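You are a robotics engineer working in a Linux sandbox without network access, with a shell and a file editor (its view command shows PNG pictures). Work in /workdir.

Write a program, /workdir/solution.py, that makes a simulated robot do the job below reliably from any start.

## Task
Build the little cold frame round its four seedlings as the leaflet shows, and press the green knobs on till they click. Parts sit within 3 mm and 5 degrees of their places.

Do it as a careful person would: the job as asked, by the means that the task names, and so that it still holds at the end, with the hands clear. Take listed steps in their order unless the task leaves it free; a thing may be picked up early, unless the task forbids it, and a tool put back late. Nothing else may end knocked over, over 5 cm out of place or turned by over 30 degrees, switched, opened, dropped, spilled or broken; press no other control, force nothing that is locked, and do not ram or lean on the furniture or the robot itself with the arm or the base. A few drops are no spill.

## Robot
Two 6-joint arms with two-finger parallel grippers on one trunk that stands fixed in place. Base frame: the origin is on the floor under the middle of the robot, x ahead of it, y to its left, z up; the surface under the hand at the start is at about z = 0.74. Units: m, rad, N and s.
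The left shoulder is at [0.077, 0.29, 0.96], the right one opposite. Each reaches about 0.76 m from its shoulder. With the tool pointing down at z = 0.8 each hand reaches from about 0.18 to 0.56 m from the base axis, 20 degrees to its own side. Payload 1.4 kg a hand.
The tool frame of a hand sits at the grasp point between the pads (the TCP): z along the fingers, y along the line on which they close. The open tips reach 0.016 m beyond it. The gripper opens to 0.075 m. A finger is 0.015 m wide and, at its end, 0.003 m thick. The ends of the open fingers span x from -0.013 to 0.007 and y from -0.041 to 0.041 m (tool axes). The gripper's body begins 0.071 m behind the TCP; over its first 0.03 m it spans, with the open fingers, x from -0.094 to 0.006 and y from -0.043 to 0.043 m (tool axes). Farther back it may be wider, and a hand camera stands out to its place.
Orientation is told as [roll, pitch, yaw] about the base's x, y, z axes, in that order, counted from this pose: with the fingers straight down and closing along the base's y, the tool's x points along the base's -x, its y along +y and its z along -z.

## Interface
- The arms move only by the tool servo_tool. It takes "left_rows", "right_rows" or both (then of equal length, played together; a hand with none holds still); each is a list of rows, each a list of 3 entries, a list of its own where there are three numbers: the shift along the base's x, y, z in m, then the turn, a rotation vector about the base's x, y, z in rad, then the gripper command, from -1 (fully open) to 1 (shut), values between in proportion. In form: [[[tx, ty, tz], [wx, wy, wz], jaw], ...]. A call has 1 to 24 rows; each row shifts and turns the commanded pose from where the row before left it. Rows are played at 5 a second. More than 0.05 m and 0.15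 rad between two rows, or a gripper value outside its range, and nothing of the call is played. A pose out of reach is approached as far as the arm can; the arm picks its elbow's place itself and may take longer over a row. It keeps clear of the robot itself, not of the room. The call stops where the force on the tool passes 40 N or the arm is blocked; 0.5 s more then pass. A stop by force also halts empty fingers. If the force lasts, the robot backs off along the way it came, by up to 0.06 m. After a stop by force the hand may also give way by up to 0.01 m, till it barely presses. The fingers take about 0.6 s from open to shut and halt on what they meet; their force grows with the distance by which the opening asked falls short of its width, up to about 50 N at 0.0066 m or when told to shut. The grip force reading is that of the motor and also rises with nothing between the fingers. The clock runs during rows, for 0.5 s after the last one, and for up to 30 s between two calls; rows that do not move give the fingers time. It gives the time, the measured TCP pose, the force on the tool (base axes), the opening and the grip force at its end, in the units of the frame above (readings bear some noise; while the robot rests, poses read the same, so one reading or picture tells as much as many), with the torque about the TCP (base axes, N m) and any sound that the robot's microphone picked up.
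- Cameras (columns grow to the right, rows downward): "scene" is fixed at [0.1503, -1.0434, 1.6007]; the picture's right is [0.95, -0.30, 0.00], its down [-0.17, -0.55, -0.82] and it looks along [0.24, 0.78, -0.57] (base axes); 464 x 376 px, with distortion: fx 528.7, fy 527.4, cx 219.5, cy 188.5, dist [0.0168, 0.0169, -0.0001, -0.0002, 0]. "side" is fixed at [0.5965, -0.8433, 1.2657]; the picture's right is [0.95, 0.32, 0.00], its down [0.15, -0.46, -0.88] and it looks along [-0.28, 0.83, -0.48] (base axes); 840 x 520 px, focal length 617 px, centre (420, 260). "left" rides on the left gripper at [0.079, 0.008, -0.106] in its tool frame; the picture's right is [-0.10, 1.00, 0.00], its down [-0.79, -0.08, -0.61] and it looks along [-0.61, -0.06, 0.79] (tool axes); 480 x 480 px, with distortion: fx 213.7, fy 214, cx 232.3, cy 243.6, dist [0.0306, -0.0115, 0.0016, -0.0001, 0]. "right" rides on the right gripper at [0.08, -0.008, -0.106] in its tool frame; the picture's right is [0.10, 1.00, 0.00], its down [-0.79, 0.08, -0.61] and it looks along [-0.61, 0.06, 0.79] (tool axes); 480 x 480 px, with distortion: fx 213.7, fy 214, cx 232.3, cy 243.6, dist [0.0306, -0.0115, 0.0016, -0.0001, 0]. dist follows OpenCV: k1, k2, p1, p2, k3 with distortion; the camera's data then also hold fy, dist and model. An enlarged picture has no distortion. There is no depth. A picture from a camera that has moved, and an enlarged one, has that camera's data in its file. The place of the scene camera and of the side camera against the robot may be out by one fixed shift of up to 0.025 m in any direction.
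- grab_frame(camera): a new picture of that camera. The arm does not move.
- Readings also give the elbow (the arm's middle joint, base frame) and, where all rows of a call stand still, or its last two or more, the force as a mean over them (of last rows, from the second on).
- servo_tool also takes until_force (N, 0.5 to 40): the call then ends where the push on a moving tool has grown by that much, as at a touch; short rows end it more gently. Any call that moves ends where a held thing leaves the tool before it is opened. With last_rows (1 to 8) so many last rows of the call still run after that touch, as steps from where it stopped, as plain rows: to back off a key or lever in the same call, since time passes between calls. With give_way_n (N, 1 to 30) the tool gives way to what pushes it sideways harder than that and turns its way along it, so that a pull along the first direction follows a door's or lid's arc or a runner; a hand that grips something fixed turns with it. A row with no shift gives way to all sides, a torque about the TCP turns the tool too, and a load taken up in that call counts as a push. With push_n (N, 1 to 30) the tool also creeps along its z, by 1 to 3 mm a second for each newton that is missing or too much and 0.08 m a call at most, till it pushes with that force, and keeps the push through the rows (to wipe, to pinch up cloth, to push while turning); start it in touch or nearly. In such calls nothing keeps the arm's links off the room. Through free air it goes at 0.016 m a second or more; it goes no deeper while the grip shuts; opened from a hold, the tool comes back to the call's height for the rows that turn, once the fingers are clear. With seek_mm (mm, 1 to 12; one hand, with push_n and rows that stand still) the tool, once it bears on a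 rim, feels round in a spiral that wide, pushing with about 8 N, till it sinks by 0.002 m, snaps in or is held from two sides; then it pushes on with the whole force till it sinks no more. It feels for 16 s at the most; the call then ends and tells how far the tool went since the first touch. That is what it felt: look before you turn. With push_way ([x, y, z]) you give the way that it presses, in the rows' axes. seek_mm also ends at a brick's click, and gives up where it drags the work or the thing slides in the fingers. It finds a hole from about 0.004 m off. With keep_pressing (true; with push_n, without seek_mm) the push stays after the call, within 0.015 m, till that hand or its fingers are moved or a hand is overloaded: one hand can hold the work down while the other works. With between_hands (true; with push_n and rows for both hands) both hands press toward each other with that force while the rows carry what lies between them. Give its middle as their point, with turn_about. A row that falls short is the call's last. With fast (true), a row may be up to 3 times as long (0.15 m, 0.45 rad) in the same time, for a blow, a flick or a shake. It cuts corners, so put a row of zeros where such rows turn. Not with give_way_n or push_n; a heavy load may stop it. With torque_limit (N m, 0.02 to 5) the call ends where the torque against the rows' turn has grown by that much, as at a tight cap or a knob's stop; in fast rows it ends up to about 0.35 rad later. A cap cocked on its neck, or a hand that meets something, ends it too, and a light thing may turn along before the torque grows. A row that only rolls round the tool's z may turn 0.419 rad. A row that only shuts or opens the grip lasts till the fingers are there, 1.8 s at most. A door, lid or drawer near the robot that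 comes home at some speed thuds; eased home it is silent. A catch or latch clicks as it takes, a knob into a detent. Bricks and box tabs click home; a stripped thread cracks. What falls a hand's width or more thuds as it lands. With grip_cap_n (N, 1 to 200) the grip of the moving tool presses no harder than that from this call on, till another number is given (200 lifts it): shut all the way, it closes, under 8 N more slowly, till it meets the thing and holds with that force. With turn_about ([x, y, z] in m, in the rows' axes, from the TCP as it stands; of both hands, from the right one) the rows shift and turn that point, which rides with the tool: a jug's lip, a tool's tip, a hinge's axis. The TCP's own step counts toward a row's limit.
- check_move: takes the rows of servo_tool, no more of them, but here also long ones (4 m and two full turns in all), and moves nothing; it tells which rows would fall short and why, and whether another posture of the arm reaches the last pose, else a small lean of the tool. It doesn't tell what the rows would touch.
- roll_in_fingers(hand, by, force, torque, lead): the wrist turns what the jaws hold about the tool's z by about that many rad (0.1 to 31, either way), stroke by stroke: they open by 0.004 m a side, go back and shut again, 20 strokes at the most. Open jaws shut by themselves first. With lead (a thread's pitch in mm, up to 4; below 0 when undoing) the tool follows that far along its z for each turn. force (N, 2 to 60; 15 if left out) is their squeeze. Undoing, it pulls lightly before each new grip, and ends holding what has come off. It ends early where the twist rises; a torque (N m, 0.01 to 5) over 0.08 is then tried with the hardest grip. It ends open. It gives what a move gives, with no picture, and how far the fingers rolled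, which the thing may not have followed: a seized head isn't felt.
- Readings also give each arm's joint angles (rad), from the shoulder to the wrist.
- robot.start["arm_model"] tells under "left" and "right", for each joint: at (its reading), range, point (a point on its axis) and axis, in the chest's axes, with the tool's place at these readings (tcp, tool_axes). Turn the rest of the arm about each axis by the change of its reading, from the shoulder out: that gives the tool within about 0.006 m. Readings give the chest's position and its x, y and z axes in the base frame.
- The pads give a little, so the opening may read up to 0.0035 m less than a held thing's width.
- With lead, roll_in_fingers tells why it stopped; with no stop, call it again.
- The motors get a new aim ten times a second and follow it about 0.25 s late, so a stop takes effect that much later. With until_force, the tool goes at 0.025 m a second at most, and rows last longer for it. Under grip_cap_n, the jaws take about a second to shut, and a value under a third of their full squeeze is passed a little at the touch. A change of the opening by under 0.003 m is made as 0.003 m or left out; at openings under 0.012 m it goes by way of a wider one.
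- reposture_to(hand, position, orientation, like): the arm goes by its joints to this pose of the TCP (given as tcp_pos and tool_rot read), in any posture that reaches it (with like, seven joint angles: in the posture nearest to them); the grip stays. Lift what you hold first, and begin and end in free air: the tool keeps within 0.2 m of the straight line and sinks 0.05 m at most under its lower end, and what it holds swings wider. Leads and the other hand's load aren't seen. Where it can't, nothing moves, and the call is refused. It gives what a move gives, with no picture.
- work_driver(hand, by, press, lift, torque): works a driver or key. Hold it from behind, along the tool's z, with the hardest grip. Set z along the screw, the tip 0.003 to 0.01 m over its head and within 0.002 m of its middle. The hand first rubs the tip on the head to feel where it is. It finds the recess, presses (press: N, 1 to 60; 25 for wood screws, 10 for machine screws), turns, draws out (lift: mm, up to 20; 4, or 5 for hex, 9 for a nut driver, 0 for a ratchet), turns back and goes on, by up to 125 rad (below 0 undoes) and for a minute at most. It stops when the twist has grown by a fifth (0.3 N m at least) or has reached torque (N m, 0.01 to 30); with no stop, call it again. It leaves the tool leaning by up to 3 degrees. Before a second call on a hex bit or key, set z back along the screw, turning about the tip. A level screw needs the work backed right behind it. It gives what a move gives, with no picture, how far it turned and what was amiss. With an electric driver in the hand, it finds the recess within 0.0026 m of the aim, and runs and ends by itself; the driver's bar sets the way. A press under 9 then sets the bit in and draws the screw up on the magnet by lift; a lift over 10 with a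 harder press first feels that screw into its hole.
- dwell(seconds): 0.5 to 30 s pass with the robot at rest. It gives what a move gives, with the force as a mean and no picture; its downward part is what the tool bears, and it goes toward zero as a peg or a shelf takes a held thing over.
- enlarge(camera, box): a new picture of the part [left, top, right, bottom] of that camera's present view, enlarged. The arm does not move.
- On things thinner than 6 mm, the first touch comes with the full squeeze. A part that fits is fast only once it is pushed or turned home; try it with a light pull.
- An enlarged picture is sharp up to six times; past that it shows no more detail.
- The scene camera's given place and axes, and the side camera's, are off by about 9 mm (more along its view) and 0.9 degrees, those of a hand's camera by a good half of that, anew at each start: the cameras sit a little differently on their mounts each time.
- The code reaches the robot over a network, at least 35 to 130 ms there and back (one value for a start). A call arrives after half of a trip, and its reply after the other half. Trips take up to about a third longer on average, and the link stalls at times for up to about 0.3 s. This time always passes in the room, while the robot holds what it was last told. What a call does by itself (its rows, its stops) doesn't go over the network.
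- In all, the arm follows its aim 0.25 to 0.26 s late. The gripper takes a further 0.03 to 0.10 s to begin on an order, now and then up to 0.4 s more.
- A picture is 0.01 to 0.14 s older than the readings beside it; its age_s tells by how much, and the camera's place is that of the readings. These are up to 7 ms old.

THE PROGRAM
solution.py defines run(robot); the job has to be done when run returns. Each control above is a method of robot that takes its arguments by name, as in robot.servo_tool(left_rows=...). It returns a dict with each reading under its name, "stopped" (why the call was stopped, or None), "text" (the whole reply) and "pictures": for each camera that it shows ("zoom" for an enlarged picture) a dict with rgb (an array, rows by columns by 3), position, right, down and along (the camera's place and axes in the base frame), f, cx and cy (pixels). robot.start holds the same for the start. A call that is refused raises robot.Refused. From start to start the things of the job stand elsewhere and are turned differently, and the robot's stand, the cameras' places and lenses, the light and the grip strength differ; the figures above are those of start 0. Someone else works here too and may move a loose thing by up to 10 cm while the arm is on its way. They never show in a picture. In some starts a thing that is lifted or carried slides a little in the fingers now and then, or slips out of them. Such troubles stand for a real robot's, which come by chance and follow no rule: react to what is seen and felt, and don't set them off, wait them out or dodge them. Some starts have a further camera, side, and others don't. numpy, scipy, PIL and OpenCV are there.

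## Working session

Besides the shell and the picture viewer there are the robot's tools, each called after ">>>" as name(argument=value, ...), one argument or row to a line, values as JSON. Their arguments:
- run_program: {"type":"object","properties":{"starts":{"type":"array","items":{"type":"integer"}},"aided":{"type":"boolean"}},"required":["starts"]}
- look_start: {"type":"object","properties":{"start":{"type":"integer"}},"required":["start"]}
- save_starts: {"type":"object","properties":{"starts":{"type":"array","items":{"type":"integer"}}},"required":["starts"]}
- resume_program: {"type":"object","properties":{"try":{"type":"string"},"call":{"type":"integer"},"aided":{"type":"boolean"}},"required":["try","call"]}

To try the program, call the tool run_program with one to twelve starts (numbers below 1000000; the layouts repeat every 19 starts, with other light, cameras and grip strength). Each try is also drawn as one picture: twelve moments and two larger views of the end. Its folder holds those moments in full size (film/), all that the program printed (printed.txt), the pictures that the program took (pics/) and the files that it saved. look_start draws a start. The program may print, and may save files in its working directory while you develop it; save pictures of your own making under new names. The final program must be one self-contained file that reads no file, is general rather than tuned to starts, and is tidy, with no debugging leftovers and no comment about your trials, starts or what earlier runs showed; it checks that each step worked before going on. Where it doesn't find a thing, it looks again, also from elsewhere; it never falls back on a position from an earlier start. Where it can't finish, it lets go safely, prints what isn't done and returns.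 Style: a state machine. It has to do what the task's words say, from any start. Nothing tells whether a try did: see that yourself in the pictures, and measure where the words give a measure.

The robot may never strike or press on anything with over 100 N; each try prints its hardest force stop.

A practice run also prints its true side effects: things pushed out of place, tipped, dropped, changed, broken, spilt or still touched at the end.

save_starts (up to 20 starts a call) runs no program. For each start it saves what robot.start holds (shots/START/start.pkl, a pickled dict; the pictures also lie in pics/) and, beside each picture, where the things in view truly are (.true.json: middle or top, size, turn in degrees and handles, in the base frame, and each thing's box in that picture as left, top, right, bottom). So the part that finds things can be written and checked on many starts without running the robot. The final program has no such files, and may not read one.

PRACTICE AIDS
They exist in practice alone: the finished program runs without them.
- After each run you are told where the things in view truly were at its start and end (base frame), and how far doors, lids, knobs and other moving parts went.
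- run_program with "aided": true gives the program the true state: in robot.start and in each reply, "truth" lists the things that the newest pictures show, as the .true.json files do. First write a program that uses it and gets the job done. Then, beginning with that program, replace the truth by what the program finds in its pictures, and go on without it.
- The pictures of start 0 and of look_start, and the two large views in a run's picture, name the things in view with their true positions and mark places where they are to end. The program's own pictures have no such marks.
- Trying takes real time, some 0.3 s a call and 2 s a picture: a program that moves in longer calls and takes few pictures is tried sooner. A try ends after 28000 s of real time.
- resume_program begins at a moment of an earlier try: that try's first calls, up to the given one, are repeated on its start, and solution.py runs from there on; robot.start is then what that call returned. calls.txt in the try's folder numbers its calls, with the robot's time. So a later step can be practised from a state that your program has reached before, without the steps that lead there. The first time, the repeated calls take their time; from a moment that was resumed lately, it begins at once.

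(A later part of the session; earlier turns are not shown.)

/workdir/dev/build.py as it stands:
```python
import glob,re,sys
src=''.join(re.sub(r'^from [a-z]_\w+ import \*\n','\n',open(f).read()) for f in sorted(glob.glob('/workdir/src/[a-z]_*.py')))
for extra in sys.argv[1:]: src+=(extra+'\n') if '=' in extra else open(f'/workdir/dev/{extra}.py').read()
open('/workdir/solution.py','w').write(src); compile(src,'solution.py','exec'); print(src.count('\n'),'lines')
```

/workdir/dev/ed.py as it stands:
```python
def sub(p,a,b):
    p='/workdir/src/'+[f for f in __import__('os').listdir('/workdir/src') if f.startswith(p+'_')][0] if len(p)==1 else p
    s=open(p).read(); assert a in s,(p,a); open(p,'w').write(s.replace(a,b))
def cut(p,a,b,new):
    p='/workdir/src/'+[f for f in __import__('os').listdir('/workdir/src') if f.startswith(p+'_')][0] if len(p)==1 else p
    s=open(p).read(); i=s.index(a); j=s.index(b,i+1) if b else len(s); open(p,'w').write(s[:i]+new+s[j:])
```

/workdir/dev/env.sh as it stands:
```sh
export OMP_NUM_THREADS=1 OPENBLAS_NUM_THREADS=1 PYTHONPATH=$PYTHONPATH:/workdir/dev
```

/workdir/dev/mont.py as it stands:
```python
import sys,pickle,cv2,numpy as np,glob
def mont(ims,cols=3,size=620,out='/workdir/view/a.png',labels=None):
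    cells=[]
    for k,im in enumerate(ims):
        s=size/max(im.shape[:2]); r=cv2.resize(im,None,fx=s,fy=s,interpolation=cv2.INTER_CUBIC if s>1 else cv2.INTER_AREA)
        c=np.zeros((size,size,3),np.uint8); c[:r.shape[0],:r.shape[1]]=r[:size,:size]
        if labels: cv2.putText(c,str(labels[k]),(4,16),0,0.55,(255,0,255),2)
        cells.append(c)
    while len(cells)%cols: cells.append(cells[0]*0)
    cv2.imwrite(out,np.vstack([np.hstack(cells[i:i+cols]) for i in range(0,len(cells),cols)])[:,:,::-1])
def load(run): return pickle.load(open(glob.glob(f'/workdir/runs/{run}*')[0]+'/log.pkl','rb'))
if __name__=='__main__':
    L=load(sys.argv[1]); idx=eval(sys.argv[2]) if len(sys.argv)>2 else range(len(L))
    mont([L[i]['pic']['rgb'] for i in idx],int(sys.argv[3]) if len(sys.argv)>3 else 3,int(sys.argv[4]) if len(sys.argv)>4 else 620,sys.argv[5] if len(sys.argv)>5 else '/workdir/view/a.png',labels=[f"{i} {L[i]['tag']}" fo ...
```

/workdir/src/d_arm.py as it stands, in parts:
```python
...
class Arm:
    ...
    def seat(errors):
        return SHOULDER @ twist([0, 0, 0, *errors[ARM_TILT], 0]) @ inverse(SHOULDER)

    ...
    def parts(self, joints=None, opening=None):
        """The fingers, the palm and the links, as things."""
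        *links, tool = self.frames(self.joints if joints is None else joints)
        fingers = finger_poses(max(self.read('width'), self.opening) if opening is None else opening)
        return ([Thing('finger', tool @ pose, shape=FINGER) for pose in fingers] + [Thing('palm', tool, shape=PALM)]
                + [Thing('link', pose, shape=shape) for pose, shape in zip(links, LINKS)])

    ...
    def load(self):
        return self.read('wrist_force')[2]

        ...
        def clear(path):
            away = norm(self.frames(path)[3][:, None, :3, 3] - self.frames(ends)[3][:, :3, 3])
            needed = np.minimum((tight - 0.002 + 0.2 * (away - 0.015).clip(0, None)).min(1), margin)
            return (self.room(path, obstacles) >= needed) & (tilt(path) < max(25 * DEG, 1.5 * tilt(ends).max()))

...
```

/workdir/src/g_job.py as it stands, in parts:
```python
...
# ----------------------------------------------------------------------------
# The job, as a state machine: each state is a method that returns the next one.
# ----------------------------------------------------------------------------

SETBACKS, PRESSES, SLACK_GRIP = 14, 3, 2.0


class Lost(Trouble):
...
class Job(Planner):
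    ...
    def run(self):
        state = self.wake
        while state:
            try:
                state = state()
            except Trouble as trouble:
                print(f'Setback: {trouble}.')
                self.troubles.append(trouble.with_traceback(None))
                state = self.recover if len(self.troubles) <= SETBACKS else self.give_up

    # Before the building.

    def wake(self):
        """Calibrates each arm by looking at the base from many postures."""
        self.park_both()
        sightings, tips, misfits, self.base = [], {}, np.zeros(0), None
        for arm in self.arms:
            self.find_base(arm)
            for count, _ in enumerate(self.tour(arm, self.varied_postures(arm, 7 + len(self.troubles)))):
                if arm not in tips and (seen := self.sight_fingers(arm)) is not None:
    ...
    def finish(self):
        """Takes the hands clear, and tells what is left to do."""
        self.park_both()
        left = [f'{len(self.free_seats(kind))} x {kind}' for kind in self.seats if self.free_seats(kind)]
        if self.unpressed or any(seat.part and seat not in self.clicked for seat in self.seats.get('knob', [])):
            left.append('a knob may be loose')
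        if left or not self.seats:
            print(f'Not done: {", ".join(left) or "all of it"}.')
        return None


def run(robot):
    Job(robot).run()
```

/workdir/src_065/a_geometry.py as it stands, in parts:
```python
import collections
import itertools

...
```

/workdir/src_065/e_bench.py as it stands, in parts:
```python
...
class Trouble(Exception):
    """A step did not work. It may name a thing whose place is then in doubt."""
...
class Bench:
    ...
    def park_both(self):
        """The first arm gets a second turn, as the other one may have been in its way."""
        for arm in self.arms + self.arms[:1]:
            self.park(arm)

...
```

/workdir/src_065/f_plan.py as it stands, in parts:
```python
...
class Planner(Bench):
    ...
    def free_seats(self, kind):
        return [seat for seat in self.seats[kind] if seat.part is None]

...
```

```bash
cd /workdir/dev; . ./env.sh; cat > e1.py <<'EOF'
from ed import *
sub('a','import collections\n','''"""Builds the cold frame round its four seedlings.

The hand cameras first calibrate the arms and find the parts. Then pots, posts, panes, top frame, knobs and
lids go in, in the leaflet's order. Each part is measured against its seat on its way in and once it has been
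let go, and each knob is pressed till it clicks. The state machine is the class Job, at the end of this file.
"""

import collections
''')
cut('g',"            except Trouble as trouble:\n","    # Before the building.",'''            except Trouble as trouble:
                state = self.set_back(trouble)
            except (LookupError, ValueError, RuntimeError, self.arms[0].robot.Refused) as error:
                state = self.set_back(Trouble(f'a step could not be worked out: {error}'))

    def set_back(self, trouble):
        """Notes a trouble, and gives the state that follows it."""
        print(f'Setback: {trouble}.')
        self.troubles.append(trouble.with_traceback(None))
        if len(self.troubles) <= SETBACKS:
            return self.recover
        return self.give_up if len(self.troubles) == SETBACKS + 1 else self.report

''')
cut('g','''        """Takes the hands clear, and tells what is left to do."""''',"\n\ndef run(robot)",'''        """Takes the hands clear."""
        self.park_both()
        return self.report

    def report(self):
        left = [f'{len(self.free_seats(kind))} x {kind}' for kind in self.seats if self.free_seats(kind)]
        if self.unpressed or any(seat.part and seat not in self.clicked for seat in self.seats.get('knob', [])):
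            left.append('a knob may be loose')
        if left or not self.seats:
            print(f'Not done: {", ".join(left) or "all of it"}.')
        else:
            print('Done: all parts are in their places, and each knob has clicked.')
        return None
''')
sub('g',"""# The job, as a state machine: each state is a method that returns the next one.
""","""# The job, as a state machine: each state is a method that returns the next one.
#
#   wake -> survey -> choose -> grasp -> carry -> insert -> (press) -> release -> verify -> choose ...
#   grasp -> slide or lay_down -> choose;  choose -> inspect -> choose;  choose -> finish -> report
#   after a setback: recover -> choose -> survey, or give_up -> finish -> report
""")
EOF
python e1.py; tail -42 ../src/g_job.py; python build.py suffix "SETBACKS=0" "RESUME='066_start181:953'" "Job.best_turn=lambda *a: [][0]"
```

```text
                self.go_aside()
            elif arm.held and near_seat:
                return self.release
            lost += [thing] * bool(arm.held)
            self.let_go(arm, thing)
        self.lost = [thing for thing in self.loose(*SEATS) if thing in self.lost + lost]
        return self.choose

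    def let_go(self, arm, thing):
        """Opens the hand and takes it clear. A part that it still holds is first let down till it rests."""
        handling = HANDLING[thing.kind]
        if arm.held:
            if self.holds(arm, thing):
                arm.rise(TABLE - 3 * MM - thing.corners()[:, 2].min(), until_force=6)
            arm.held, thing.parent, thing.offset = None, self.origin.parent, self.origin.offset
        arm.grip(handling.opening)
        arm.rise(np.clip(0.96 - arm.hand.pose[2, 3], 0, handling.lift))

    def give_up(self):
        print('Stopped after too many setbacks.')
        if self.move:
            self.let_go(*self.move[:2])
        return self.finish

    def finish(self):
        """Takes the hands clear."""
        self.park_both()
        return self.report

    def report(self):
        left = [f'{len(self.free_seats(kind))} x {kind}' for kind in self.seats if self.free_seats(kind)]
        if self.unpressed or any(seat.part and seat not in self.clicked for seat in self.seats.get('knob', [])):
            left.append('a knob may be loose')
        if left or not self.seats:
            print(f'Not done: {", ".join(left) or "all of it"}.')
        else:
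            print('Done: all parts are in their places, and each knob has clicked.')
        return None


def run(robot):
    Job(robot).run()
2602 lines
```

>>> resume_program(
  try="066_start181",
  call=953,
)

```text
start 181: the program ran to its end; ended at 1114 s after 1 calls; force stops 0; side effects: frame lid is still touched; picture: runs/067_start181/film.png
truly, at the start (base frame, m): frame base middle [0.456, 0.16, 0.751], turned 82.0 degrees; potted seedling middle [0.404, -0.264, 0.776], turned -26.0 degrees; potted seedling middle [0.564, -0.281, 0.776], turned 167.0 degrees; potted seedling middle [0.31, -0.348, 0.776], turned 0.0 degrees; potted seedling middle [0.305, -0.219, 0.776], turned -28.0 degrees; corner post middle [0.559, -0.009, 0.814], turned -178.0 degrees; corner post middle [0.561, -0.065, 0.814], turned 92.0 degrees; corner post middle [0.563, -0.121, 0.814], turned -178.0 degrees; corner post middle [0.564, -0.177, 0.814], turned 92.0 degrees; short pane middle [0.502, 0.417, 0.791], turned -82.0 degrees; short pane middle [0.541, 0.423, 0.791], turned -82.0 degrees; long pane middle [0.581, 0.429, 0.791], turned -82.0 degrees; long pane middle [0.621, 0.435, 0.791], turned -82.0 degrees; top frame middle [0.357, 0.461, 0.748], turned 76.0 degrees; frame lid middle [0.347, -0.035, 0.755], turned -92.0 degrees; frame lid middle [0.391, -0.128, 0.755], turned -84.0 degrees
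truly, at the end (base frame, m): frame base middle [0.443, 0.153, 0.751], turned 89.0 degrees; potted seedling middle [0.413, 0.197, 0.788], turned 77.0 degrees; potted seedling middle [0.411, 0.111, 0.788], turned -164.0 degrees; potted seedling middle [0.473, 0.111, 0.788], turned -17.0 degrees; potted seedling middle [0.473, 0.194, 0.788], turned 16.0 degrees; corner post middle [0.506, 0.056, 0.814], turned 88.0 degrees; corner post middle [0.511, 0.246, 0.814], turned 178.0 degrees; corner post middle [0.38, 0.25, 0.814], turned -93.0 degrees; corner post middle [0.376, 0.059, 0.814], turned -2.0 degrees; short pane middle [0.441, 0.057, 0.807], turned 179.0 degrees; short pane middle [0.446, 0.248, 0.807], turned 179.0 degrees; long pane middle [0.378, 0.154, 0.807], turned 89.0 degrees; long pane middle [0.508, 0.151, 0.807], turned 88.0 degrees; top frame middle [0.443, 0.153, 0.862], turned 88.0 degrees; frame lid middle [0.441, 0.107, 0.88], turned -92.0 degrees; frame lid middle [0.389, -0.128, 0.806], turned -84.0 degrees
Setback: a step could not be worked out: list index out of range.
Not done: 1 x lid.
done {'pot': 4, 'post': 4, 'short pane': 2, 'long pane': 2, 'frame': 1, 'knob': 4, 'lid': 1} cpu 1 mem 148
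```

```bash
cd /workdir/dev; . ./env.sh; python -c "
from util import *
n,_,j=load('/workdir/runs/066_start181/snaps/953.pkl'); print(n,j.troubles)"; python build.py suffix "SETBACKS=1" "RESUME='066_start181:953'" "Job.best_turn=lambda *a: [][0]"
```

```text
recover [Trouble('the lid is not where it should be')]
2602 lines
```

>>> resume_program(
  try="066_start181",
  call=953,
)

```text
start 181: the program ran to its end; ended at 1123 s after 5 calls; force stops 0; side effects: none; picture: runs/068_start181/film.png
truly, at the start (base frame, m): frame base middle [0.456, 0.16, 0.751], turned 82.0 degrees; potted seedling middle [0.404, -0.264, 0.776], turned -26.0 degrees; potted seedling middle [0.564, -0.281, 0.776], turned 167.0 degrees; potted seedling middle [0.31, -0.348, 0.776], turned 0.0 degrees; potted seedling middle [0.305, -0.219, 0.776], turned -28.0 degrees; corner post middle [0.559, -0.009, 0.814], turned -178.0 degrees; corner post middle [0.561, -0.065, 0.814], turned 92.0 degrees; corner post middle [0.563, -0.121, 0.814], turned -178.0 degrees; corner post middle [0.564, -0.177, 0.814], turned 92.0 degrees; short pane middle [0.502, 0.417, 0.791], turned -82.0 degrees; short pane middle [0.541, 0.423, 0.791], turned -82.0 degrees; long pane middle [0.581, 0.429, 0.791], turned -82.0 degrees; long pane middle [0.621, 0.435, 0.791], turned -82.0 degrees; top frame middle [0.357, 0.461, 0.748], turned 76.0 degrees; frame lid middle [0.347, -0.035, 0.755], turned -92.0 degrees; frame lid middle [0.391, -0.128, 0.755], turned -84.0 degrees
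truly, at the end (base frame, m): frame base middle [0.443, 0.153, 0.751], turned 89.0 degrees; potted seedling middle [0.413, 0.197, 0.788], turned 77.0 degrees; potted seedling middle [0.411, 0.111, 0.788], turned -164.0 degrees; potted seedling middle [0.473, 0.111, 0.788], turned -17.0 degrees; potted seedling middle [0.473, 0.194, 0.788], turned 16.0 degrees; corner post middle [0.506, 0.056, 0.814], turned 88.0 degrees; corner post middle [0.511, 0.246, 0.814], turned 178.0 degrees; corner post middle [0.38, 0.25, 0.814], turned -93.0 degrees; corner post middle [0.376, 0.059, 0.814], turned -2.0 degrees; short pane middle [0.441, 0.057, 0.807], turned 179.0 degrees; short pane middle [0.446, 0.248, 0.807], turned 179.0 degrees; long pane middle [0.378, 0.154, 0.807], turned 89.0 degrees; long pane middle [0.508, 0.151, 0.807], turned 88.0 degrees; top frame middle [0.443, 0.153, 0.862], turned 88.0 degrees; frame lid middle [0.441, 0.107, 0.88], turned -92.0 degrees; frame lid middle [0.39, -0.129, 0.755], turned -84.0 degrees
Setback: a step could not be worked out: list index out of range.
Stopped after too many setbacks.
Not done: 1 x lid.
done {'pot': 4, 'post': 4, 'short pane': 2, 'long pane': 2, 'frame': 1, 'knob': 4, 'lid': 1} cpu 1 mem 149
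```

```bash
cd /workdir; for d in runs/066_* runs/067* runs/068*; do rm -rf $d/pics $d/fits $d/film; done; cd dev; . ./env.sh; python build.py; cp -r ../src ../src_069; cd ..; grep -n "open(\|pickle\|truth\|import os\|print(" solution.py; sed -n 1,20p solution.py; md5sum solution.py
```

```text
2396 lines
1930:        print(f'Setback: {trouble}.')
2374:        print('Stopped after too many setbacks.')
2389:            print(f'Not done: {", ".join(left) or "all of it"}.')
2391:            print('Done: all parts are in their places, and each knob has clicked.')
"""Builds the cold frame round its four seedlings.

The hand cameras first calibrate the arms and find the parts. Then pots, posts, panes, top frame, knobs and
lids go in, in the leaflet's order. Each part is measured against its seat on its way in and once it has been
let go, and each knob is pressed till it clicks. The state machine is the class Job, at the end of this file.
"""

import collections
import itertools

import cv2
import numpy as np
from scipy.optimize import least_squares
from scipy.sparse.csgraph import dijkstra
from scipy.spatial import ConvexHull
from scipy.spatial.transform import Rotation

# ----------------------------------------------------------------------------
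# Poses: 4 x 4 matrices, single or stacked. Lengths are in metres.
# ----------------------------------------------------------------------------
040c870af572625ca9fe41bc997fa506  solution.py
```

>>> run_program(
  starts=[182,183,184,185,186,187,188,189,190,191,192,193],
)

```text
start 182: the program crashed; ended at 723 s after 587 calls; force stops 0; side effects: frame knob is still touched; picture: runs/069_start182/film.png
truly, at the start (base frame, m): frame base middle [0.402, 0.148, 0.751], turned 2.0 degrees; potted seedling middle [0.49, 0.009, 0.776], turned -110.0 degrees; potted seedling middle [0.748, -0.264, 0.776], turned -77.0 degrees; potted seedling middle [0.467, -0.395, 0.776], turned -51.0 degrees; potted seedling middle [0.282, -0.283, 0.776], turned 165.0 degrees; corner post middle [0.487, -0.09, 0.814], turned -172.0 degrees; corner post middle [0.495, -0.146, 0.814], turned 98.0 degrees; corner post middle [0.502, -0.201, 0.814], turned -172.0 degrees; corner post middle [0.51, -0.256, 0.814], turned 98.0 degrees; short pane middle [0.491, 0.4, 0.791], turned -101.0 degrees; short pane middle [0.53, 0.392, 0.791], turned -101.0 degrees; long pane middle [0.569, 0.385, 0.791], turned -101.0 degrees; long pane middle [0.609, 0.377, 0.791], turned -101.0 degrees; top frame middle [0.35, 0.399, 0.748], turned -84.0 degrees; frame lid middle [0.386, -0.276, 0.755], turned 93.0 degrees; frame lid middle [0.34, -0.122, 0.755], turned -72.0 degrees
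truly, at the end (base frame, m): frame base middle [0.402, 0.148, 0.751], turned 2.0 degrees; potted seedling middle [0.442, 0.178, 0.788], turned -109.0 degrees; potted seedling middle [0.446, 0.12, 0.788], turned 15.0 degrees; potted seedling middle [0.362, 0.115, 0.788], turned 41.0 degrees; potted seedling middle [0.358, 0.177, 0.788], turned -58.0 degrees; corner post middle [0.495, 0.216, 0.814], turned -180.0 degrees; corner post middle [0.499, 0.086, 0.814], turned 93.0 degrees; corner post middle [0.305, 0.21, 0.814], turned -88.0 degrees; corner post middle [0.309, 0.08, 0.814], turned 2.0 degrees; short pane middle [0.496, 0.15, 0.807], turned 92.0 degrees; short pane middle [0.306, 0.145, 0.807], turned 92.0 degrees; long pane middle [0.403, 0.083, 0.807], turned -178.0 degrees; long pane middle [0.399, 0.213, 0.807], turned -178.0 degrees; top frame middle [0.402, 0.148, 0.862], turned -178.0 degrees; frame lid middle [0.386, -0.276, 0.755], turned 93.0 degrees; frame lid middle [0.34, -0.122, 0.755], turned -72.0 degrees
Traceback (most recent call last):
  File "solution.py", line 2396, in run
    Job(robot).run()
    ~~~~~~~~~~~~~~^^
  File "solution.py", line 1922, in run
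    state = state()
  File "solution.py", line 2245, in insert
    return self.press if seat in self.seats['knob'] and (has_clicked(arm) or not thing.leans()) else self.release
                                                                     ^^^
NameError: name 'arm' is not defined. Did you mean: 'Arm'?

start 183: the program crashed; ended at 840 s after 765 calls; force stops 0; side effects: frame knob is still touched; picture: runs/069_start183/film.png
truly, at the start (base frame, m): frame base middle [0.448, 0.042, 0.751], turned -2.0 degrees; potted seedling middle [0.63, -0.011, 0.776], turned 107.0 degrees; potted seedling middle [0.452, -0.379, 0.776], turned -97.0 degrees; potted seedling middle [0.533, -0.456, 0.776], turned -111.0 degrees; potted seedling middle [0.373, -0.46, 0.776], turned -58.0 degrees; corner post middle [0.511, -0.139, 0.814], turned -150.0 degrees; corner post middle [0.54, -0.188, 0.814], turned 120.0 degrees; corner post middle [0.568, -0.236, 0.814], turned -150.0 degrees; corner post middle [0.596, -0.284, 0.814], turned 120.0 degrees; short pane middle [0.51, 0.319, 0.791], turned -93.0 degrees; short pane middle [0.55, 0.317, 0.791], turned -93.0 degrees; long pane middle [0.59, 0.315, 0.791], turned -93.0 degrees; long pane middle [0.63, 0.312, 0.791], turned -93.0 degrees; top frame middle [0.372, 0.338, 0.748], turned -89.0 degrees; frame lid middle [0.344, -0.178, 0.755], turned -73.0 degrees; frame lid middle [0.345, -0.297, 0.755], turned -83.0 degrees
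truly, at the end (base frame, m): frame base middle [0.437, 0.038, 0.751], turned 6.0 degrees; potted seedling middle [0.393, 0.065, 0.788], turned 83.0 degrees; potted seedling middle [0.474, 0.073, 0.788], turned -75.0 degrees; potted seedling middle [0.399, 0.003, 0.788], turned -59.0 degrees; potted seedling middle [0.481, 0.012, 0.788], turned 8.0 degrees; corner post middle [0.351, -0.037, 0.814], turned 6.0 degrees; corner post middle [0.525, 0.113, 0.814], turned -174.0 degrees; corner post middle [0.336, 0.092, 0.814], turned -84.0 degrees; corner post middle [0.54, -0.015, 0.814], turned 96.0 degrees; short pane middle [0.533, 0.049, 0.808], turned 97.0 degrees; short pane middle [0.344, 0.028, 0.808], turned 96.0 degrees; long pane middle [0.431, 0.103, 0.807], turned -174.0 degrees; long pane middle [0.445, -0.026, 0.808], turned -174.0 degrees; top frame middle [0.439, 0.039, 0.862], turned -173.0 degrees; frame lid middle [0.344, -0.178, 0.755], turned -73.0 degrees; frame lid middle [0.345, -0.297, 0.755], turned -83.0 degrees
Traceback (most recent call last):
  File "solution.py", line 2396, in run
    Job(robot).run()
    ~~~~~~~~~~~~~~^^
  File "solution.py", line 1922, in run
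    state = state()
  File "solution.py", line 2245, in insert
    return self.press if seat in self.seats['knob'] and (has_clicked(arm) or not thing.leans()) else self.release
                                                                     ^^^
NameError: name 'arm' is not defined. Did you mean: 'Arm'?

start 184: the program crashed; ended at 966 s after 844 calls; force stops 0; side effects: frame knob is still touched; picture: runs/069_start184/film.png
truly, at the start (base frame, m): frame base middle [0.49, 0.07, 0.751], turned -90.0 degrees; potted seedling middle [0.643, 0.119, 0.776], turned -116.0 degrees; potted seedling middle [0.513, -0.332, 0.776], turned 133.0 degrees; potted seedling middle [0.5, -0.095, 0.776], turned 61.0 degrees; potted seedling middle [0.412, -0.395, 0.776], turned 104.0 degrees; corner post middle [0.599, -0.12, 0.814], turned -175.0 degrees; corner post middle [0.604, -0.176, 0.814], turned 95.0 degrees; corner post middle [0.609, -0.232, 0.814], turned -175.0 degrees; corner post middle [0.614, -0.288, 0.814], turned 95.0 degrees; short pane middle [0.544, 0.353, 0.791], turned -82.0 degrees; short pane middle [0.584, 0.359, 0.791], turned -82.0 degrees; long pane middle [0.623, 0.364, 0.791], turned -82.0 degrees; long pane middle [0.663, 0.37, 0.791], turned -82.0 degrees; top frame middle [0.409, 0.366, 0.748], turned -91.0 degrees; frame lid middle [0.359, -0.125, 0.755], turned -82.0 degrees; frame lid middle [0.383, -0.25, 0.755], turned -142.0 degrees
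truly, at the end (base frame, m): frame base middle [0.45, 0.063, 0.751], turned -67.0 degrees; potted seedling middle [0.461, 0.114, 0.788], turned 147.0 degrees; potted seedling middle [0.438, 0.012, 0.788], turned 156.0 degrees; potted seedling middle [0.407, 0.091, 0.788], turned 99.0 degrees; potted seedling middle [0.495, 0.036, 0.788], turned 112.0 degrees; corner post middle [0.473, 0.176, 0.814], turned -158.0 degrees; corner post middle [0.428, -0.05, 0.814], turned 24.0 degrees; corner post middle [0.353, 0.125, 0.814], turned -67.0 degrees; corner post middle [0.548, 0.001, 0.814], turned 114.0 degrees; short pane middle [0.488, -0.025, 0.807], turned 23.0 degrees; short pane middle [0.413, 0.15, 0.807], turned 23.0 degrees; long pane middle [0.51, 0.088, 0.807], turned -67.0 degrees; long pane middle [0.39, 0.037, 0.807], turned -67.0 degrees; top frame middle [0.451, 0.063, 0.862], turned -67.0 degrees; frame lid middle [0.359, -0.125, 0.755], turned -82.0 degrees; frame lid middle [0.383, -0.25, 0.755], turned -142.0 degrees
Traceback (most recent call last):
  File "solution.py", line 2396, in run
    Job(robot).run()
    ~~~~~~~~~~~~~~^^
  File "solution.py", line 1922, in run
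    state = state()
  File "solution.py", line 2245, in insert
    return self.press if seat in self.seats['knob'] and (has_clicked(arm) or not thing.leans()) else self.release
                                                                     ^^^
NameError: name 'arm' is not defined. Did you mean: 'Arm'?

start 185: the program crashed; ended at 776 s after 628 calls; force stops 0; side effects: frame knob is still touched; picture: runs/069_start185/film.png
truly, at the start (base frame, m): frame base middle [0.446, 0.173, 0.751], turned -88.0 degrees; potted seedling middle [0.678, -0.044, 0.776], turned 73.0 degrees; potted seedling middle [0.602, 0.117, 0.776], turned 134.0 degrees; potted seedling middle [0.297, -0.264, 0.776], turned 179.0 degrees; potted seedling middle [0.466, -0.242, 0.776], turned 81.0 degrees; corner post middle [0.531, 0.007, 0.814], turned 179.0 degrees; corner post middle [0.53, -0.049, 0.814], turned 89.0 degrees; corner post middle [0.529, -0.105, 0.814], turned 179.0 degrees; corner post middle [0.529, -0.161, 0.814], turned 89.0 degrees; short pane middle [0.484, 0.454, 0.791], turned -90.0 degrees; short pane middle [0.524, 0.455, 0.791], turned -90.0 degrees; long pane middle [0.564, 0.455, 0.791], turned -90.0 degrees; long pane middle [0.604, 0.455, 0.791], turned -90.0 degrees; top frame middle [0.348, 0.449, 0.748], turned -92.0 degrees; frame lid middle [0.386, -0.017, 0.755], turned -100.0 degrees; frame lid middle [0.304, -0.141, 0.755], turned 97.0 degrees
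truly, at the end (base frame, m): frame base middle [0.447, 0.173, 0.751], turned -88.0 degrees; potted seedling middle [0.478, 0.134, 0.788], turned 120.0 degrees; potted seedling middle [0.415, 0.215, 0.788], turned 149.0 degrees; potted seedling middle [0.476, 0.216, 0.788], turned -134.0 degrees; potted seedling middle [0.42, 0.131, 0.788], turned 98.0 degrees; corner post middle [0.379, 0.266, 0.814], turned -88.0 degrees; corner post middle [0.516, 0.08, 0.814], turned 92.0 degrees; corner post middle [0.509, 0.271, 0.814], turned -178.0 degrees; corner post middle [0.385, 0.076, 0.814], turned 2.0 degrees; short pane middle [0.45, 0.078, 0.807], turned -178.0 degrees; short pane middle [0.445, 0.268, 0.807], turned -178.0 degrees; long pane middle [0.382, 0.171, 0.807], turned 92.0 degrees; long pane middle [0.512, 0.175, 0.807], turned 92.0 degrees; top frame middle [0.447, 0.173, 0.862], turned -88.0 degrees; frame lid middle [0.386, -0.017, 0.755], turned -100.0 degrees; frame lid middle [0.304, -0.141, 0.755], turned 97.0 degrees
Traceback (most recent call last):
  File "solution.py", line 2396, in run
    Job(robot).run()
    ~~~~~~~~~~~~~~^^
  File "solution.py", line 1922, in run
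    state = state()
  File "solution.py", line 2245, in insert
    return self.press if seat in self.seats['knob'] and (has_clicked(arm) or not thing.leans()) else self.release
                                                                     ^^^
NameError: name 'arm' is not defined. Did you mean: 'Arm'?

start 186: the program crashed; ended at 874 s after 691 calls; force stops 0; side effects: frame knob is still touched; picture: runs/069_start186/film.png
truly, at the start (base frame, m): frame base middle [0.434, 0.161, 0.751], turned -83.0 degrees; potted seedling middle [0.752, -0.027, 0.776], turned -171.0 degrees; potted seedling middle [0.453, -0.103, 0.776], turned -23.0 degrees; potted seedling middle [0.427, -0.193, 0.776], turned -155.0 degrees; potted seedling middle [0.391, -0.326, 0.776], turned 97.0 degrees; corner post middle [0.543, -0.02, 0.814], turned 175.0 degrees; corner post middle [0.538, -0.076, 0.814], turned 85.0 degrees; corner post middle [0.534, -0.132, 0.814], turned 175.0 degrees; corner post middle [0.529, -0.187, 0.814], turned 85.0 degrees; short pane middle [0.496, 0.446, 0.791], turned -81.0 degrees; short pane middle [0.536, 0.452, 0.791], turned -81.0 degrees; long pane middle [0.575, 0.459, 0.791], turned -81.0 degrees; long pane middle [0.615, 0.465, 0.791], turned -81.0 degrees; top frame middle [0.355, 0.484, 0.748], turned -93.0 degrees; frame lid middle [0.317, -0.03, 0.755], turned -91.0 degrees; frame lid middle [0.302, -0.171, 0.755], turned -82.0 degrees
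truly, at the end (base frame, m): frame base middle [0.434, 0.161, 0.751], turned -83.0 degrees; potted seedling middle [0.399, 0.199, 0.788], turned -155.0 degrees; potted seedling middle [0.458, 0.205, 0.788], turned -31.0 degrees; potted seedling middle [0.409, 0.115, 0.788], turned -90.0 degrees; potted seedling middle [0.469, 0.124, 0.788], turned 88.0 degrees; corner post middle [0.487, 0.263, 0.814], turned -173.0 degrees; corner post middle [0.51, 0.074, 0.814], turned 98.0 degrees; corner post middle [0.358, 0.247, 0.814], turned -83.0 degrees; corner post middle [0.381, 0.058, 0.814], turned 7.0 degrees; short pane middle [0.445, 0.066, 0.807], turned -173.0 degrees; short pane middle [0.422, 0.255, 0.807], turned -173.0 degrees; long pane middle [0.498, 0.169, 0.807], turned 97.0 degrees; long pane middle [0.369, 0.153, 0.807], turned 97.0 degrees; top frame middle [0.434, 0.16, 0.862], turned -83.0 degrees; frame lid middle [0.317, -0.03, 0.755], turned -91.0 degrees; frame lid middle [0.302, -0.171, 0.755], turned -82.0 degrees
Setback: the lift of the pot was stopped: stopped in row 4 (right hand): the held thing left the tool; the commanded pose is now the measured one.
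Setback: the lift of the pot was stopped: stopped in row 4 (right hand): the held thing left the tool; the commanded pose is now the measured one.
Traceback (most recent call last):
  File "solution.py", line 2396, in run
    Job(robot).run()
    ~~~~~~~~~~~~~~^^
  File "solution.py", line 1922, in run
    state = state()
  File "solution.py", line 2245, in insert
    return self.press if seat in self.seats['knob'] and (has_clicked(arm) or not thing.leans()) else self.release
                                                                     ^^^
NameError: name 'arm' is not defined. Did you mean: 'Arm'?

start 187: the program crashed; ended at 790 s after 626 calls; force stops 0; side effects: frame knob is still touched; picture: runs/069_start187/film.png
truly, at the start (base frame, m): frame base middle [0.429, 0.036, 0.751], turned -177.0 degrees; potted seedling middle [0.402, -0.134, 0.776], turned -78.0 degrees; potted seedling middle [0.371, -0.323, 0.776], turned -18.0 degrees; potted seedling middle [0.369, -0.226, 0.776], turned 72.0 degrees; potted seedling middle [0.259, -0.411, 0.776], turned 162.0 degrees; corner post middle [0.514, -0.116, 0.814], turned 179.0 degrees; corner post middle [0.513, -0.172, 0.814], turned 89.0 degrees; corner post middle [0.512, -0.228, 0.814], turned 179.0 degrees; corner post middle [0.511, -0.284, 0.814], turned 89.0 degrees; short pane middle [0.432, 0.255, 0.791], turned -92.0 degrees; short pane middle [0.472, 0.254, 0.791], turned -92.0 degrees; long pane middle [0.511, 0.252, 0.791], turned -92.0 degrees; long pane middle [0.551, 0.251, 0.791], turned -92.0 degrees; top frame middle [0.309, 0.309, 0.748], turned -88.0 degrees; frame lid middle [0.268, -0.123, 0.755], turned 84.0 degrees; frame lid middle [0.268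, -0.228, 0.755], turned -96.0 degrees
truly, at the end (base frame, m): frame base middle [0.429, 0.036, 0.751], turned -177.0 degrees; potted seedling middle [0.388, 0.005, 0.788], turned -14.0 degrees; potted seedling middle [0.385, 0.065, 0.788], turned -29.0 degrees; potted seedling middle [0.471, 0.008, 0.788], turned 76.0 degrees; potted seedling middle [0.469, 0.069, 0.788], turned -60.0 degrees; corner post middle [0.52, 0.106, 0.814], turned -176.0 degrees; corner post middle [0.337, -0.035, 0.814], turned 3.0 degrees; corner post middle [0.33, 0.095, 0.814], turned -87.0 degrees; corner post middle [0.528, -0.024, 0.814], turned 94.0 degrees; short pane middle [0.523, 0.041, 0.807], turned -87.0 degrees; short pane middle [0.333, 0.03, 0.807], turned -87.0 degrees; long pane middle [0.431, -0.03, 0.807], turned 3.0 degrees; long pane middle [0.424, 0.1, 0.807], turned 3.0 degrees; top frame middle [0.429, 0.036, 0.862], turned -177.0 degrees; frame lid middle [0.268, -0.123, 0.755], turned 84.0 degrees; frame lid middle [0.268, -0.228, 0.755], turned -96.0 degrees
Traceback (most recent call last):
  File "solution.py", line 2396, in run
    Job(robot).run()
    ~~~~~~~~~~~~~~^^
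  File "solution.py", line 1922, in run
    state = state()
  File "solution.py", line 2245, in insert
    return self.press if seat in self.seats['knob'] and (has_clicked(arm) or not thing.leans()) else self.release
                                                                     ^^^
NameError: name 'arm' is not defined. Did you mean: 'Arm'?

start 188: the program crashed; ended at 951 s after 814 calls; force stops 0; side effects: frame knob is still touched; picture: runs/069_start188/film.png
truly, at the start (base frame, m): frame base middle [0.489, 0.064, 0.751], turned -89.0 degrees; potted seedling middle [0.554, -0.385, 0.776], turned -47.0 degrees; potted seedling middle [0.461, -0.32, 0.776], turned -139.0 degrees; potted seedling middle [0.665, 0.059, 0.776], turned -13.0 degrees; potted seedling middle [0.37, -0.325, 0.776], turned -151.0 degrees; corner post middle [0.599, -0.104, 0.814], turned -172.0 degrees; corner post middle [0.607, -0.159, 0.814], turned 98.0 degrees; corner post middle [0.614, -0.215, 0.814], turned -172.0 degrees; corner post middle [0.622, -0.27, 0.814], turned 98.0 degrees; short pane middle [0.524, 0.274, 0.791], turned -73.0 degrees; short pane middle [0.562, 0.285, 0.791], turned -73.0 degrees; long pane middle [0.601, 0.297, 0.791], turned -73.0 degrees; long pane middle [0.639, 0.308, 0.791], turned -73.0 degrees; top frame middle [0.382, 0.368, 0.748], turned -95.0 degrees; frame lid middle [0.413, -0.125, 0.755], turned -77.0 degrees; frame lid middle [0.361, -0.227, 0.755], turned -94.0 degrees
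truly, at the end (base frame, m): frame base middle [0.456, 0.067, 0.751], turned -67.0 degrees; potted seedling middle [0.444, 0.016, 0.788], turned 6.0 degrees; potted seedling middle [0.41, 0.095, 0.788], turned -86.0 degrees; potted seedling middle [0.468, 0.117, 0.788], turned -35.0 degrees; potted seedling middle [0.5, 0.039, 0.788], turned -174.0 degrees; corner post middle [0.478, 0.181, 0.814], turned -155.0 degrees; corner post middle [0.435, -0.045, 0.814], turned 23.0 degrees; corner post middle [0.358, 0.129, 0.814], turned -66.0 degrees; corner post middle [0.554, 0.006, 0.814], turned 113.0 degrees; short pane middle [0.494, -0.02, 0.807], turned 24.0 degrees; short pane middle [0.417, 0.154, 0.807], turned 23.0 degrees; long pane middle [0.396, 0.042, 0.807], turned -67.0 degrees; long pane middle [0.516, 0.094, 0.807], turned -67.0 degrees; top frame middle [0.457, 0.068, 0.862], turned -66.0 degrees; frame lid middle [0.413, -0.125, 0.755], turned -77.0 degrees; frame lid middle [0.361, -0.227, 0.755], turned -94.0 degrees
Traceback (most recent call last):
  File "solution.py", line 2396, in run
    Job(robot).run()
    ~~~~~~~~~~~~~~^^
  File "solution.py", line 1922, in run
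    state = state()
  File "solution.py", line 2245, in insert
    return self.press if seat in self.seats['knob'] and (has_clicked(arm) or not thing.leans()) else self.release
                                                                     ^^^
NameError: name 'arm' is not defined. Did you mean: 'Arm'?

start 189: the program crashed; ended at 856 s after 746 calls; force stops 0; side effects: frame knob is still touched; picture: runs/069_start189/film.png
truly, at the start (base frame, m): frame base middle [0.443, 0.17, 0.751], turned -75.0 degrees; potted seedling middle [0.689, -0.199, 0.776], turned -45.0 degrees; potted seedling middle [0.427, -0.125, 0.776], turned -27.0 degrees; potted seedling middle [0.561, -0.296, 0.776], turned -134.0 degrees; potted seedling middle [0.339, -0.232, 0.776], turned 58.0 degrees; corner post middle [0.534, -0.02, 0.814], turned 175.0 degrees; corner post middle [0.529, -0.076, 0.814], turned 85.0 degrees; corner post middle [0.524, -0.132, 0.814], turned 175.0 degrees; corner post middle [0.52, -0.187, 0.814], turned 85.0 degrees; short pane middle [0.466, 0.423, 0.791], turned -83.0 degrees; short pane middle [0.505, 0.428, 0.791], turned -83.0 degrees; long pane middle [0.545, 0.432, 0.791], turned -83.0 degrees; long pane middle [0.585, 0.437, 0.791], turned -83.0 degrees; top frame middle [0.33, 0.438, 0.748], turned -91.0 degrees; frame lid middle [0.453, -0.293, 0.755], turned 1.0 degrees; frame lid middle [0.312, -0.101, 0.755], turned -158.0 degrees
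truly, at the end (base frame, m): frame base middle [0.444, 0.17, 0.751], turned -75.0 degrees; potted seedling middle [0.483, 0.136, 0.788], turned 15.0 degrees; potted seedling middle [0.403, 0.203, 0.788], turned 18.0 degrees; potted seedling middle [0.425, 0.123, 0.788], turned -89.0 degrees; potted seedling middle [0.463, 0.218, 0.788], turned 72.0 degrees; corner post middle [0.53, 0.094, 0.814], turned 104.0 degrees; corner post middle [0.404, 0.061, 0.814], turned 15.0 degrees; corner post middle [0.356, 0.246, 0.814], turned -76.0 degrees; corner post middle [0.483, 0.278, 0.814], turned -165.0 degrees; short pane middle [0.467, 0.077, 0.807], turned -166.0 degrees; short pane middle [0.42, 0.261, 0.807], turned -166.0 degrees; long pane middle [0.38, 0.153, 0.807], turned 104.0 degrees; long pane middle [0.506, 0.185, 0.807], turned 104.0 degrees; top frame middle [0.444, 0.169, 0.862], turned -76.0 degrees; frame lid middle [0.453, -0.293, 0.755], turned 1.0 degrees; frame lid middle [0.312, -0.101, 0.755], turned -158.0 degrees
Traceback (most recent call last):
  File "solution.py", line 2396, in run
    Job(robot).run()
    ~~~~~~~~~~~~~~^^
  File "solution.py", line 1922, in run
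    state = state()
  File "solution.py", line 2245, in insert
    return self.press if seat in self.seats['knob'] and (has_clicked(arm) or not thing.leans()) else self.release
                                                                     ^^^
NameError: name 'arm' is not defined. Did you mean: 'Arm'?

start 190: the program crashed; ended at 703 s after 617 calls; force stops 0; side effects: frame knob is still touched; picture: runs/069_start190/film.png
truly, at the start (base frame, m): frame base middle [0.434, 0.069, 0.751], turned -81.0 degrees; potted seedling middle [0.565, -0.408, 0.776], turned 4.0 degrees; potted seedling middle [0.555, -0.266, 0.776], turned 143.0 degrees; potted seedling middle [0.723, -0.251, 0.776], turned -22.0 degrees; potted seedling middle [0.365, -0.383, 0.776], turned 34.0 degrees; corner post middle [0.425, -0.125, 0.814], turned -166.0 degrees; corner post middle [0.438, -0.179, 0.814], turned 104.0 degrees; corner post middle [0.452, -0.234, 0.814], turned -166.0 degrees; corner post middle [0.466, -0.288, 0.814], turned 104.0 degrees; short pane middle [0.516, 0.361, 0.791], turned -91.0 degrees; short pane middle [0.556, 0.36, 0.791], turned -91.0 degrees; long pane middle [0.596, 0.36, 0.791], turned -91.0 degrees; long pane middle [0.636, 0.359, 0.791], turned -91.0 degrees; top frame middle [0.354, 0.36, 0.748], turned -88.0 degrees; frame lid middle [0.301, -0.135, 0.755], turned -85.0 degrees; frame lid middle [0.317, -0.232, 0.755], turned -85.0 degrees
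truly, at the end (base frame, m): frame base middle [0.434, 0.069, 0.751], turned -81.0 degrees; potted seedling middle [0.459, 0.116, 0.788], turned 44.0 degrees; potted seedling middle [0.472, 0.033, 0.788], turned -102.0 degrees; potted seedling middle [0.412, 0.024, 0.788], turned 17.0 degrees; potted seedling middle [0.397, 0.105, 0.788], turned 43.0 degrees; corner post middle [0.483, 0.173, 0.814], turned -171.0 degrees; corner post middle [0.386, -0.036, 0.814], turned 10.0 degrees; corner post middle [0.355, 0.152, 0.814], turned -81.0 degrees; corner post middle [0.514, -0.014, 0.814], turned 100.0 degrees; short pane middle [0.451, -0.024, 0.807], turned -170.0 degrees; short pane middle [0.419, 0.163, 0.807], turned -171.0 degrees; long pane middle [0.37, 0.059, 0.807], turned 100.0 degrees; long pane middle [0.499, 0.08, 0.807], turned 100.0 degrees; top frame middle [0.435, 0.07, 0.862], turned -80.0 degrees; frame lid middle [0.301, -0.135, 0.755], turned -85.0 degrees; frame lid middle [0.317, -0.232, 0.755], turned -85.0 degrees
Traceback (most recent call last):
  File "solution.py", line 2396, in run
    Job(robot).run()
    ~~~~~~~~~~~~~~^^
  File "solution.py", line 1922, in run
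    state = state()
  File "solution.py", line 2245, in insert
    return self.press if seat in self.seats['knob'] and (has_clicked(arm) or not thing.leans()) else self.release
                                                                     ^^^
NameError: name 'arm' is not defined. Did you mean: 'Arm'?

start 191: the program crashed; ended at 794 s after 665 calls; force stops 0; side effects: frame knob is still touched; picture: runs/069_start191/film.png
truly, at the start (base frame, m): frame base middle [0.456, 0.121, 0.751], turned -91.0 degrees; potted seedling middle [0.489, -0.288, 0.776], turned -95.0 degrees; potted seedling middle [0.687, -0.217, 0.776], turned -49.0 degrees; potted seedling middle [0.296, -0.261, 0.776], turned -7.0 degrees; potted seedling middle [0.393, -0.256, 0.776], turned -18.0 degrees; corner post middle [0.512, -0.052, 0.814], turned -173.0 degrees; corner post middle [0.519, -0.107, 0.814], turned 97.0 degrees; corner post middle [0.526, -0.163, 0.814], turned -173.0 degrees; corner post middle [0.532, -0.218, 0.814], turned 97.0 degrees; short pane middle [0.473, 0.392, 0.791], turned -98.0 degrees; short pane middle [0.512, 0.386, 0.791], turned -98.0 degrees; long pane middle [0.552, 0.381, 0.791], turned -98.0 degrees; long pane middle [0.592, 0.375, 0.791], turned -98.0 degrees; top frame middle [0.329, 0.396, 0.748], turned -80.0 degrees; frame lid middle [0.34, -0.062, 0.755], turned -86.0 degrees; frame lid middle [0.28, -0.159, 0.755], turned 92.0 degrees
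truly, at the end (base frame, m): frame base middle [0.456, 0.121, 0.751], turned -91.0 degrees; potted seedling middle [0.487, 0.079, 0.788], turned -50.0 degrees; potted seedling middle [0.426, 0.163, 0.788], turned -98.0 degrees; potted seedling middle [0.488, 0.162, 0.788], turned 37.0 degrees; potted seedling middle [0.425, 0.079, 0.788], turned 86.0 degrees; corner post middle [0.523, 0.215, 0.814], turned 180.0 degrees; corner post middle [0.39, 0.026, 0.814], turned -1.0 degrees; corner post middle [0.393, 0.216, 0.814], turned -91.0 degrees; corner post middle [0.521, 0.025, 0.814], turned 88.0 degrees; short pane middle [0.455, 0.026, 0.808], turned 180.0 degrees; short pane middle [0.457, 0.216, 0.808], turned 179.0 degrees; long pane middle [0.391, 0.121, 0.807], turned 89.0 degrees; long pane middle [0.522, 0.12, 0.807], turned 89.0 degrees; top frame middle [0.457, 0.12, 0.862], turned -90.0 degrees; frame lid middle [0.34, -0.062, 0.755], turned -86.0 degrees; frame lid middle [0.28, -0.159, 0.755], turned 92.0 degrees
Traceback (most recent call last):
  File "solution.py", line 2396, in run
    Job(robot).run()
    ~~~~~~~~~~~~~~^^
  File "solution.py", line 1922, in run
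    state = state()
  File "solution.py", line 2245, in insert
    return self.press if seat in self.seats['knob'] and (has_clicked(arm) or not thing.leans()) else self.release
                                                                     ^^^
NameError: name 'arm' is not defined. Did you mean: 'Arm'?

start 192: the program crashed; ended at 701 s after 586 calls; force stops 0; side effects: frame knob is still touched; picture: runs/069_start192/film.png
truly, at the start (base frame, m): frame base middle [0.355, 0.015, 0.751], turned -91.0 degrees; potted seedling middle [0.616, -0.165, 0.776], turned 34.0 degrees; potted seedling middle [0.415, -0.152, 0.776], turned 13.0 degrees; potted seedling middle [0.361, -0.423, 0.776], turned 114.0 degrees; potted seedling middle [0.385, -0.286, 0.776], turned -63.0 degrees; corner post middle [0.496, -0.118, 0.814], turned 179.0 degrees; corner post middle [0.495, -0.174, 0.814], turned 89.0 degrees; corner post middle [0.494, -0.23, 0.814], turned 179.0 degrees; corner post middle [0.494, -0.286, 0.814], turned 89.0 degrees; short pane middle [0.426, 0.301, 0.791], turned -73.0 degrees; short pane middle [0.465, 0.312, 0.791], turned -73.0 degrees; long pane middle [0.503, 0.324, 0.791], turned -73.0 degrees; long pane middle [0.541, 0.335, 0.791], turned -73.0 degrees; top frame middle [0.275, 0.298, 0.748], turned -89.0 degrees; frame lid middle [0.277, -0.185, 0.755], turned -91.0 degrees; frame lid middle [0.283, -0.312, 0.755], turned -97.0 degrees
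truly, at the end (base frame, m): frame base middle [0.355, 0.015, 0.751], turned -91.0 degrees; potted seedling middle [0.383, -0.026, 0.788], turned 65.0 degrees; potted seedling middle [0.324, -0.027, 0.788], turned -33.0 degrees; potted seedling middle [0.325, 0.058, 0.788], turned 143.0 degrees; potted seedling middle [0.384, 0.056, 0.788], turned -48.0 degrees; corner post middle [0.421, 0.109, 0.814], turned 178.0 degrees; corner post middle [0.288, -0.08, 0.814], turned -1.0 degrees; corner post middle [0.291, 0.111, 0.814], turned -91.0 degrees; corner post middle [0.418, -0.081, 0.814], turned 91.0 degrees; short pane middle [0.353, -0.081, 0.807], turned -1.0 degrees; short pane middle [0.356, 0.11, 0.807], turned -1.0 degrees; long pane middle [0.419, 0.014, 0.807], turned -91.0 degrees; long pane middle [0.289, 0.016, 0.807], turned -91.0 degrees; top frame middle [0.354, 0.015, 0.862], turned -91.0 degrees; frame lid middle [0.277, -0.185, 0.755], turned -91.0 degrees; frame lid middle [0.283, -0.312, 0.755], turned -97.0 degrees
Traceback (most recent call last):
  File "solution.py", line 2396, in run
    Job(robot).run()
    ~~~~~~~~~~~~~~^^
  File "solution.py", line 1922, in run
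    state = state()
  File "solution.py", line 2245, in insert
    return self.press if seat in self.seats['knob'] and (has_clicked(arm) or not thing.leans()) else self.release
                                                                     ^^^
NameError: name 'arm' is not defined. Did you mean: 'Arm'?

start 193: the program crashed; ended at 1070 s after 782 calls; force stops 0; side effects: frame knob is still touched; picture: runs/069_start193/film.png
truly, at the start (base frame, m): frame base middle [0.429, 0.229, 0.751], turned 87.0 degrees; potted seedling middle [0.393, -0.159, 0.776], turned 50.0 degrees; potted seedling middle [0.294, -0.194, 0.776], turned -172.0 degrees; potted seedling middle [0.263, 0.199, 0.776], turned 179.0 degrees; potted seedling middle [0.41, -0.248, 0.776], turned 82.0 degrees; corner post middle [0.521, 0.061, 0.814], turned -178.0 degrees; corner post middle [0.522, 0.005, 0.814], turned 92.0 degrees; corner post middle [0.524, -0.051, 0.814], turned -178.0 degrees; corner post middle [0.526, -0.107, 0.814], turned 92.0 degrees; short pane middle [0.449, 0.51, 0.791], turned -79.0 degrees; short pane middle [0.488, 0.518, 0.791], turned -79.0 degrees; long pane middle [0.527, 0.526, 0.791], turned -79.0 degrees; long pane middle [0.566, 0.533, 0.791], turned -79.0 degrees; top frame middle [0.317, 0.506, 0.748], turned -91.0 degrees; frame lid middle [0.272, 0.036, 0.755], turned -87.0 degrees; frame lid middle [0.338, -0.065, 0.755], turned -95.0 degrees
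truly, at the end (base frame, m): frame base middle [0.429, 0.229, 0.751], turned 87.0 degrees; potted seedling middle [0.457, 0.184, 0.788], turned 91.0 degrees; potted seedling middle [0.461, 0.27, 0.788], turned 154.0 degrees; potted seedling middle [0.4, 0.273, 0.788], turned -156.0 degrees; potted seedling middle [0.396, 0.19, 0.788], turned 169.0 degrees; corner post middle [0.369, 0.327, 0.814], turned -93.0 degrees; corner post middle [0.499, 0.32, 0.814], turned 177.0 degrees; corner post middle [0.488, 0.13, 0.814], turned 87.0 degrees; corner post middle [0.358, 0.137, 0.814], turned -3.0 degrees; short pane middle [0.423, 0.133, 0.807], turned 176.0 degrees; short pane middle [0.435, 0.323, 0.807], turned 177.0 degrees; long pane middle [0.494, 0.225, 0.807], turned 87.0 degrees; long pane middle [0.363, 0.233, 0.807], turned 87.0 degrees; top frame middle [0.429, 0.228, 0.862], turned -93.0 degrees; frame lid middle [0.272, 0.036, 0.755], turned -87.0 degrees; frame lid middle [0.338, -0.065, 0.755], turned -95.0 degrees
Setback: the pot is not where it should be.
Setback: the left arm was stopped on its way: stopped in row 8 (left hand): the held thing left the tool; the commanded pose is now the measured one.
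Setback: the lift of the pot was stopped: stopped in row 4 (left hand): the held thing left the tool; the commanded pose is now the measured one.
Traceback (most recent call last):
  File "solution.py", line 2396, in run
    Job(robot).run()
    ~~~~~~~~~~~~~~^^
  File "solution.py", line 1922, in run
    state = state()
  File "solution.py", line 2245, in insert
    return self.press if seat in self.seats['knob'] and (has_clicked(arm) or not thing.leans()) else self.release
                                                                     ^^^
NameError: name 'arm' is not defined. Did you mean: 'Arm'?
```

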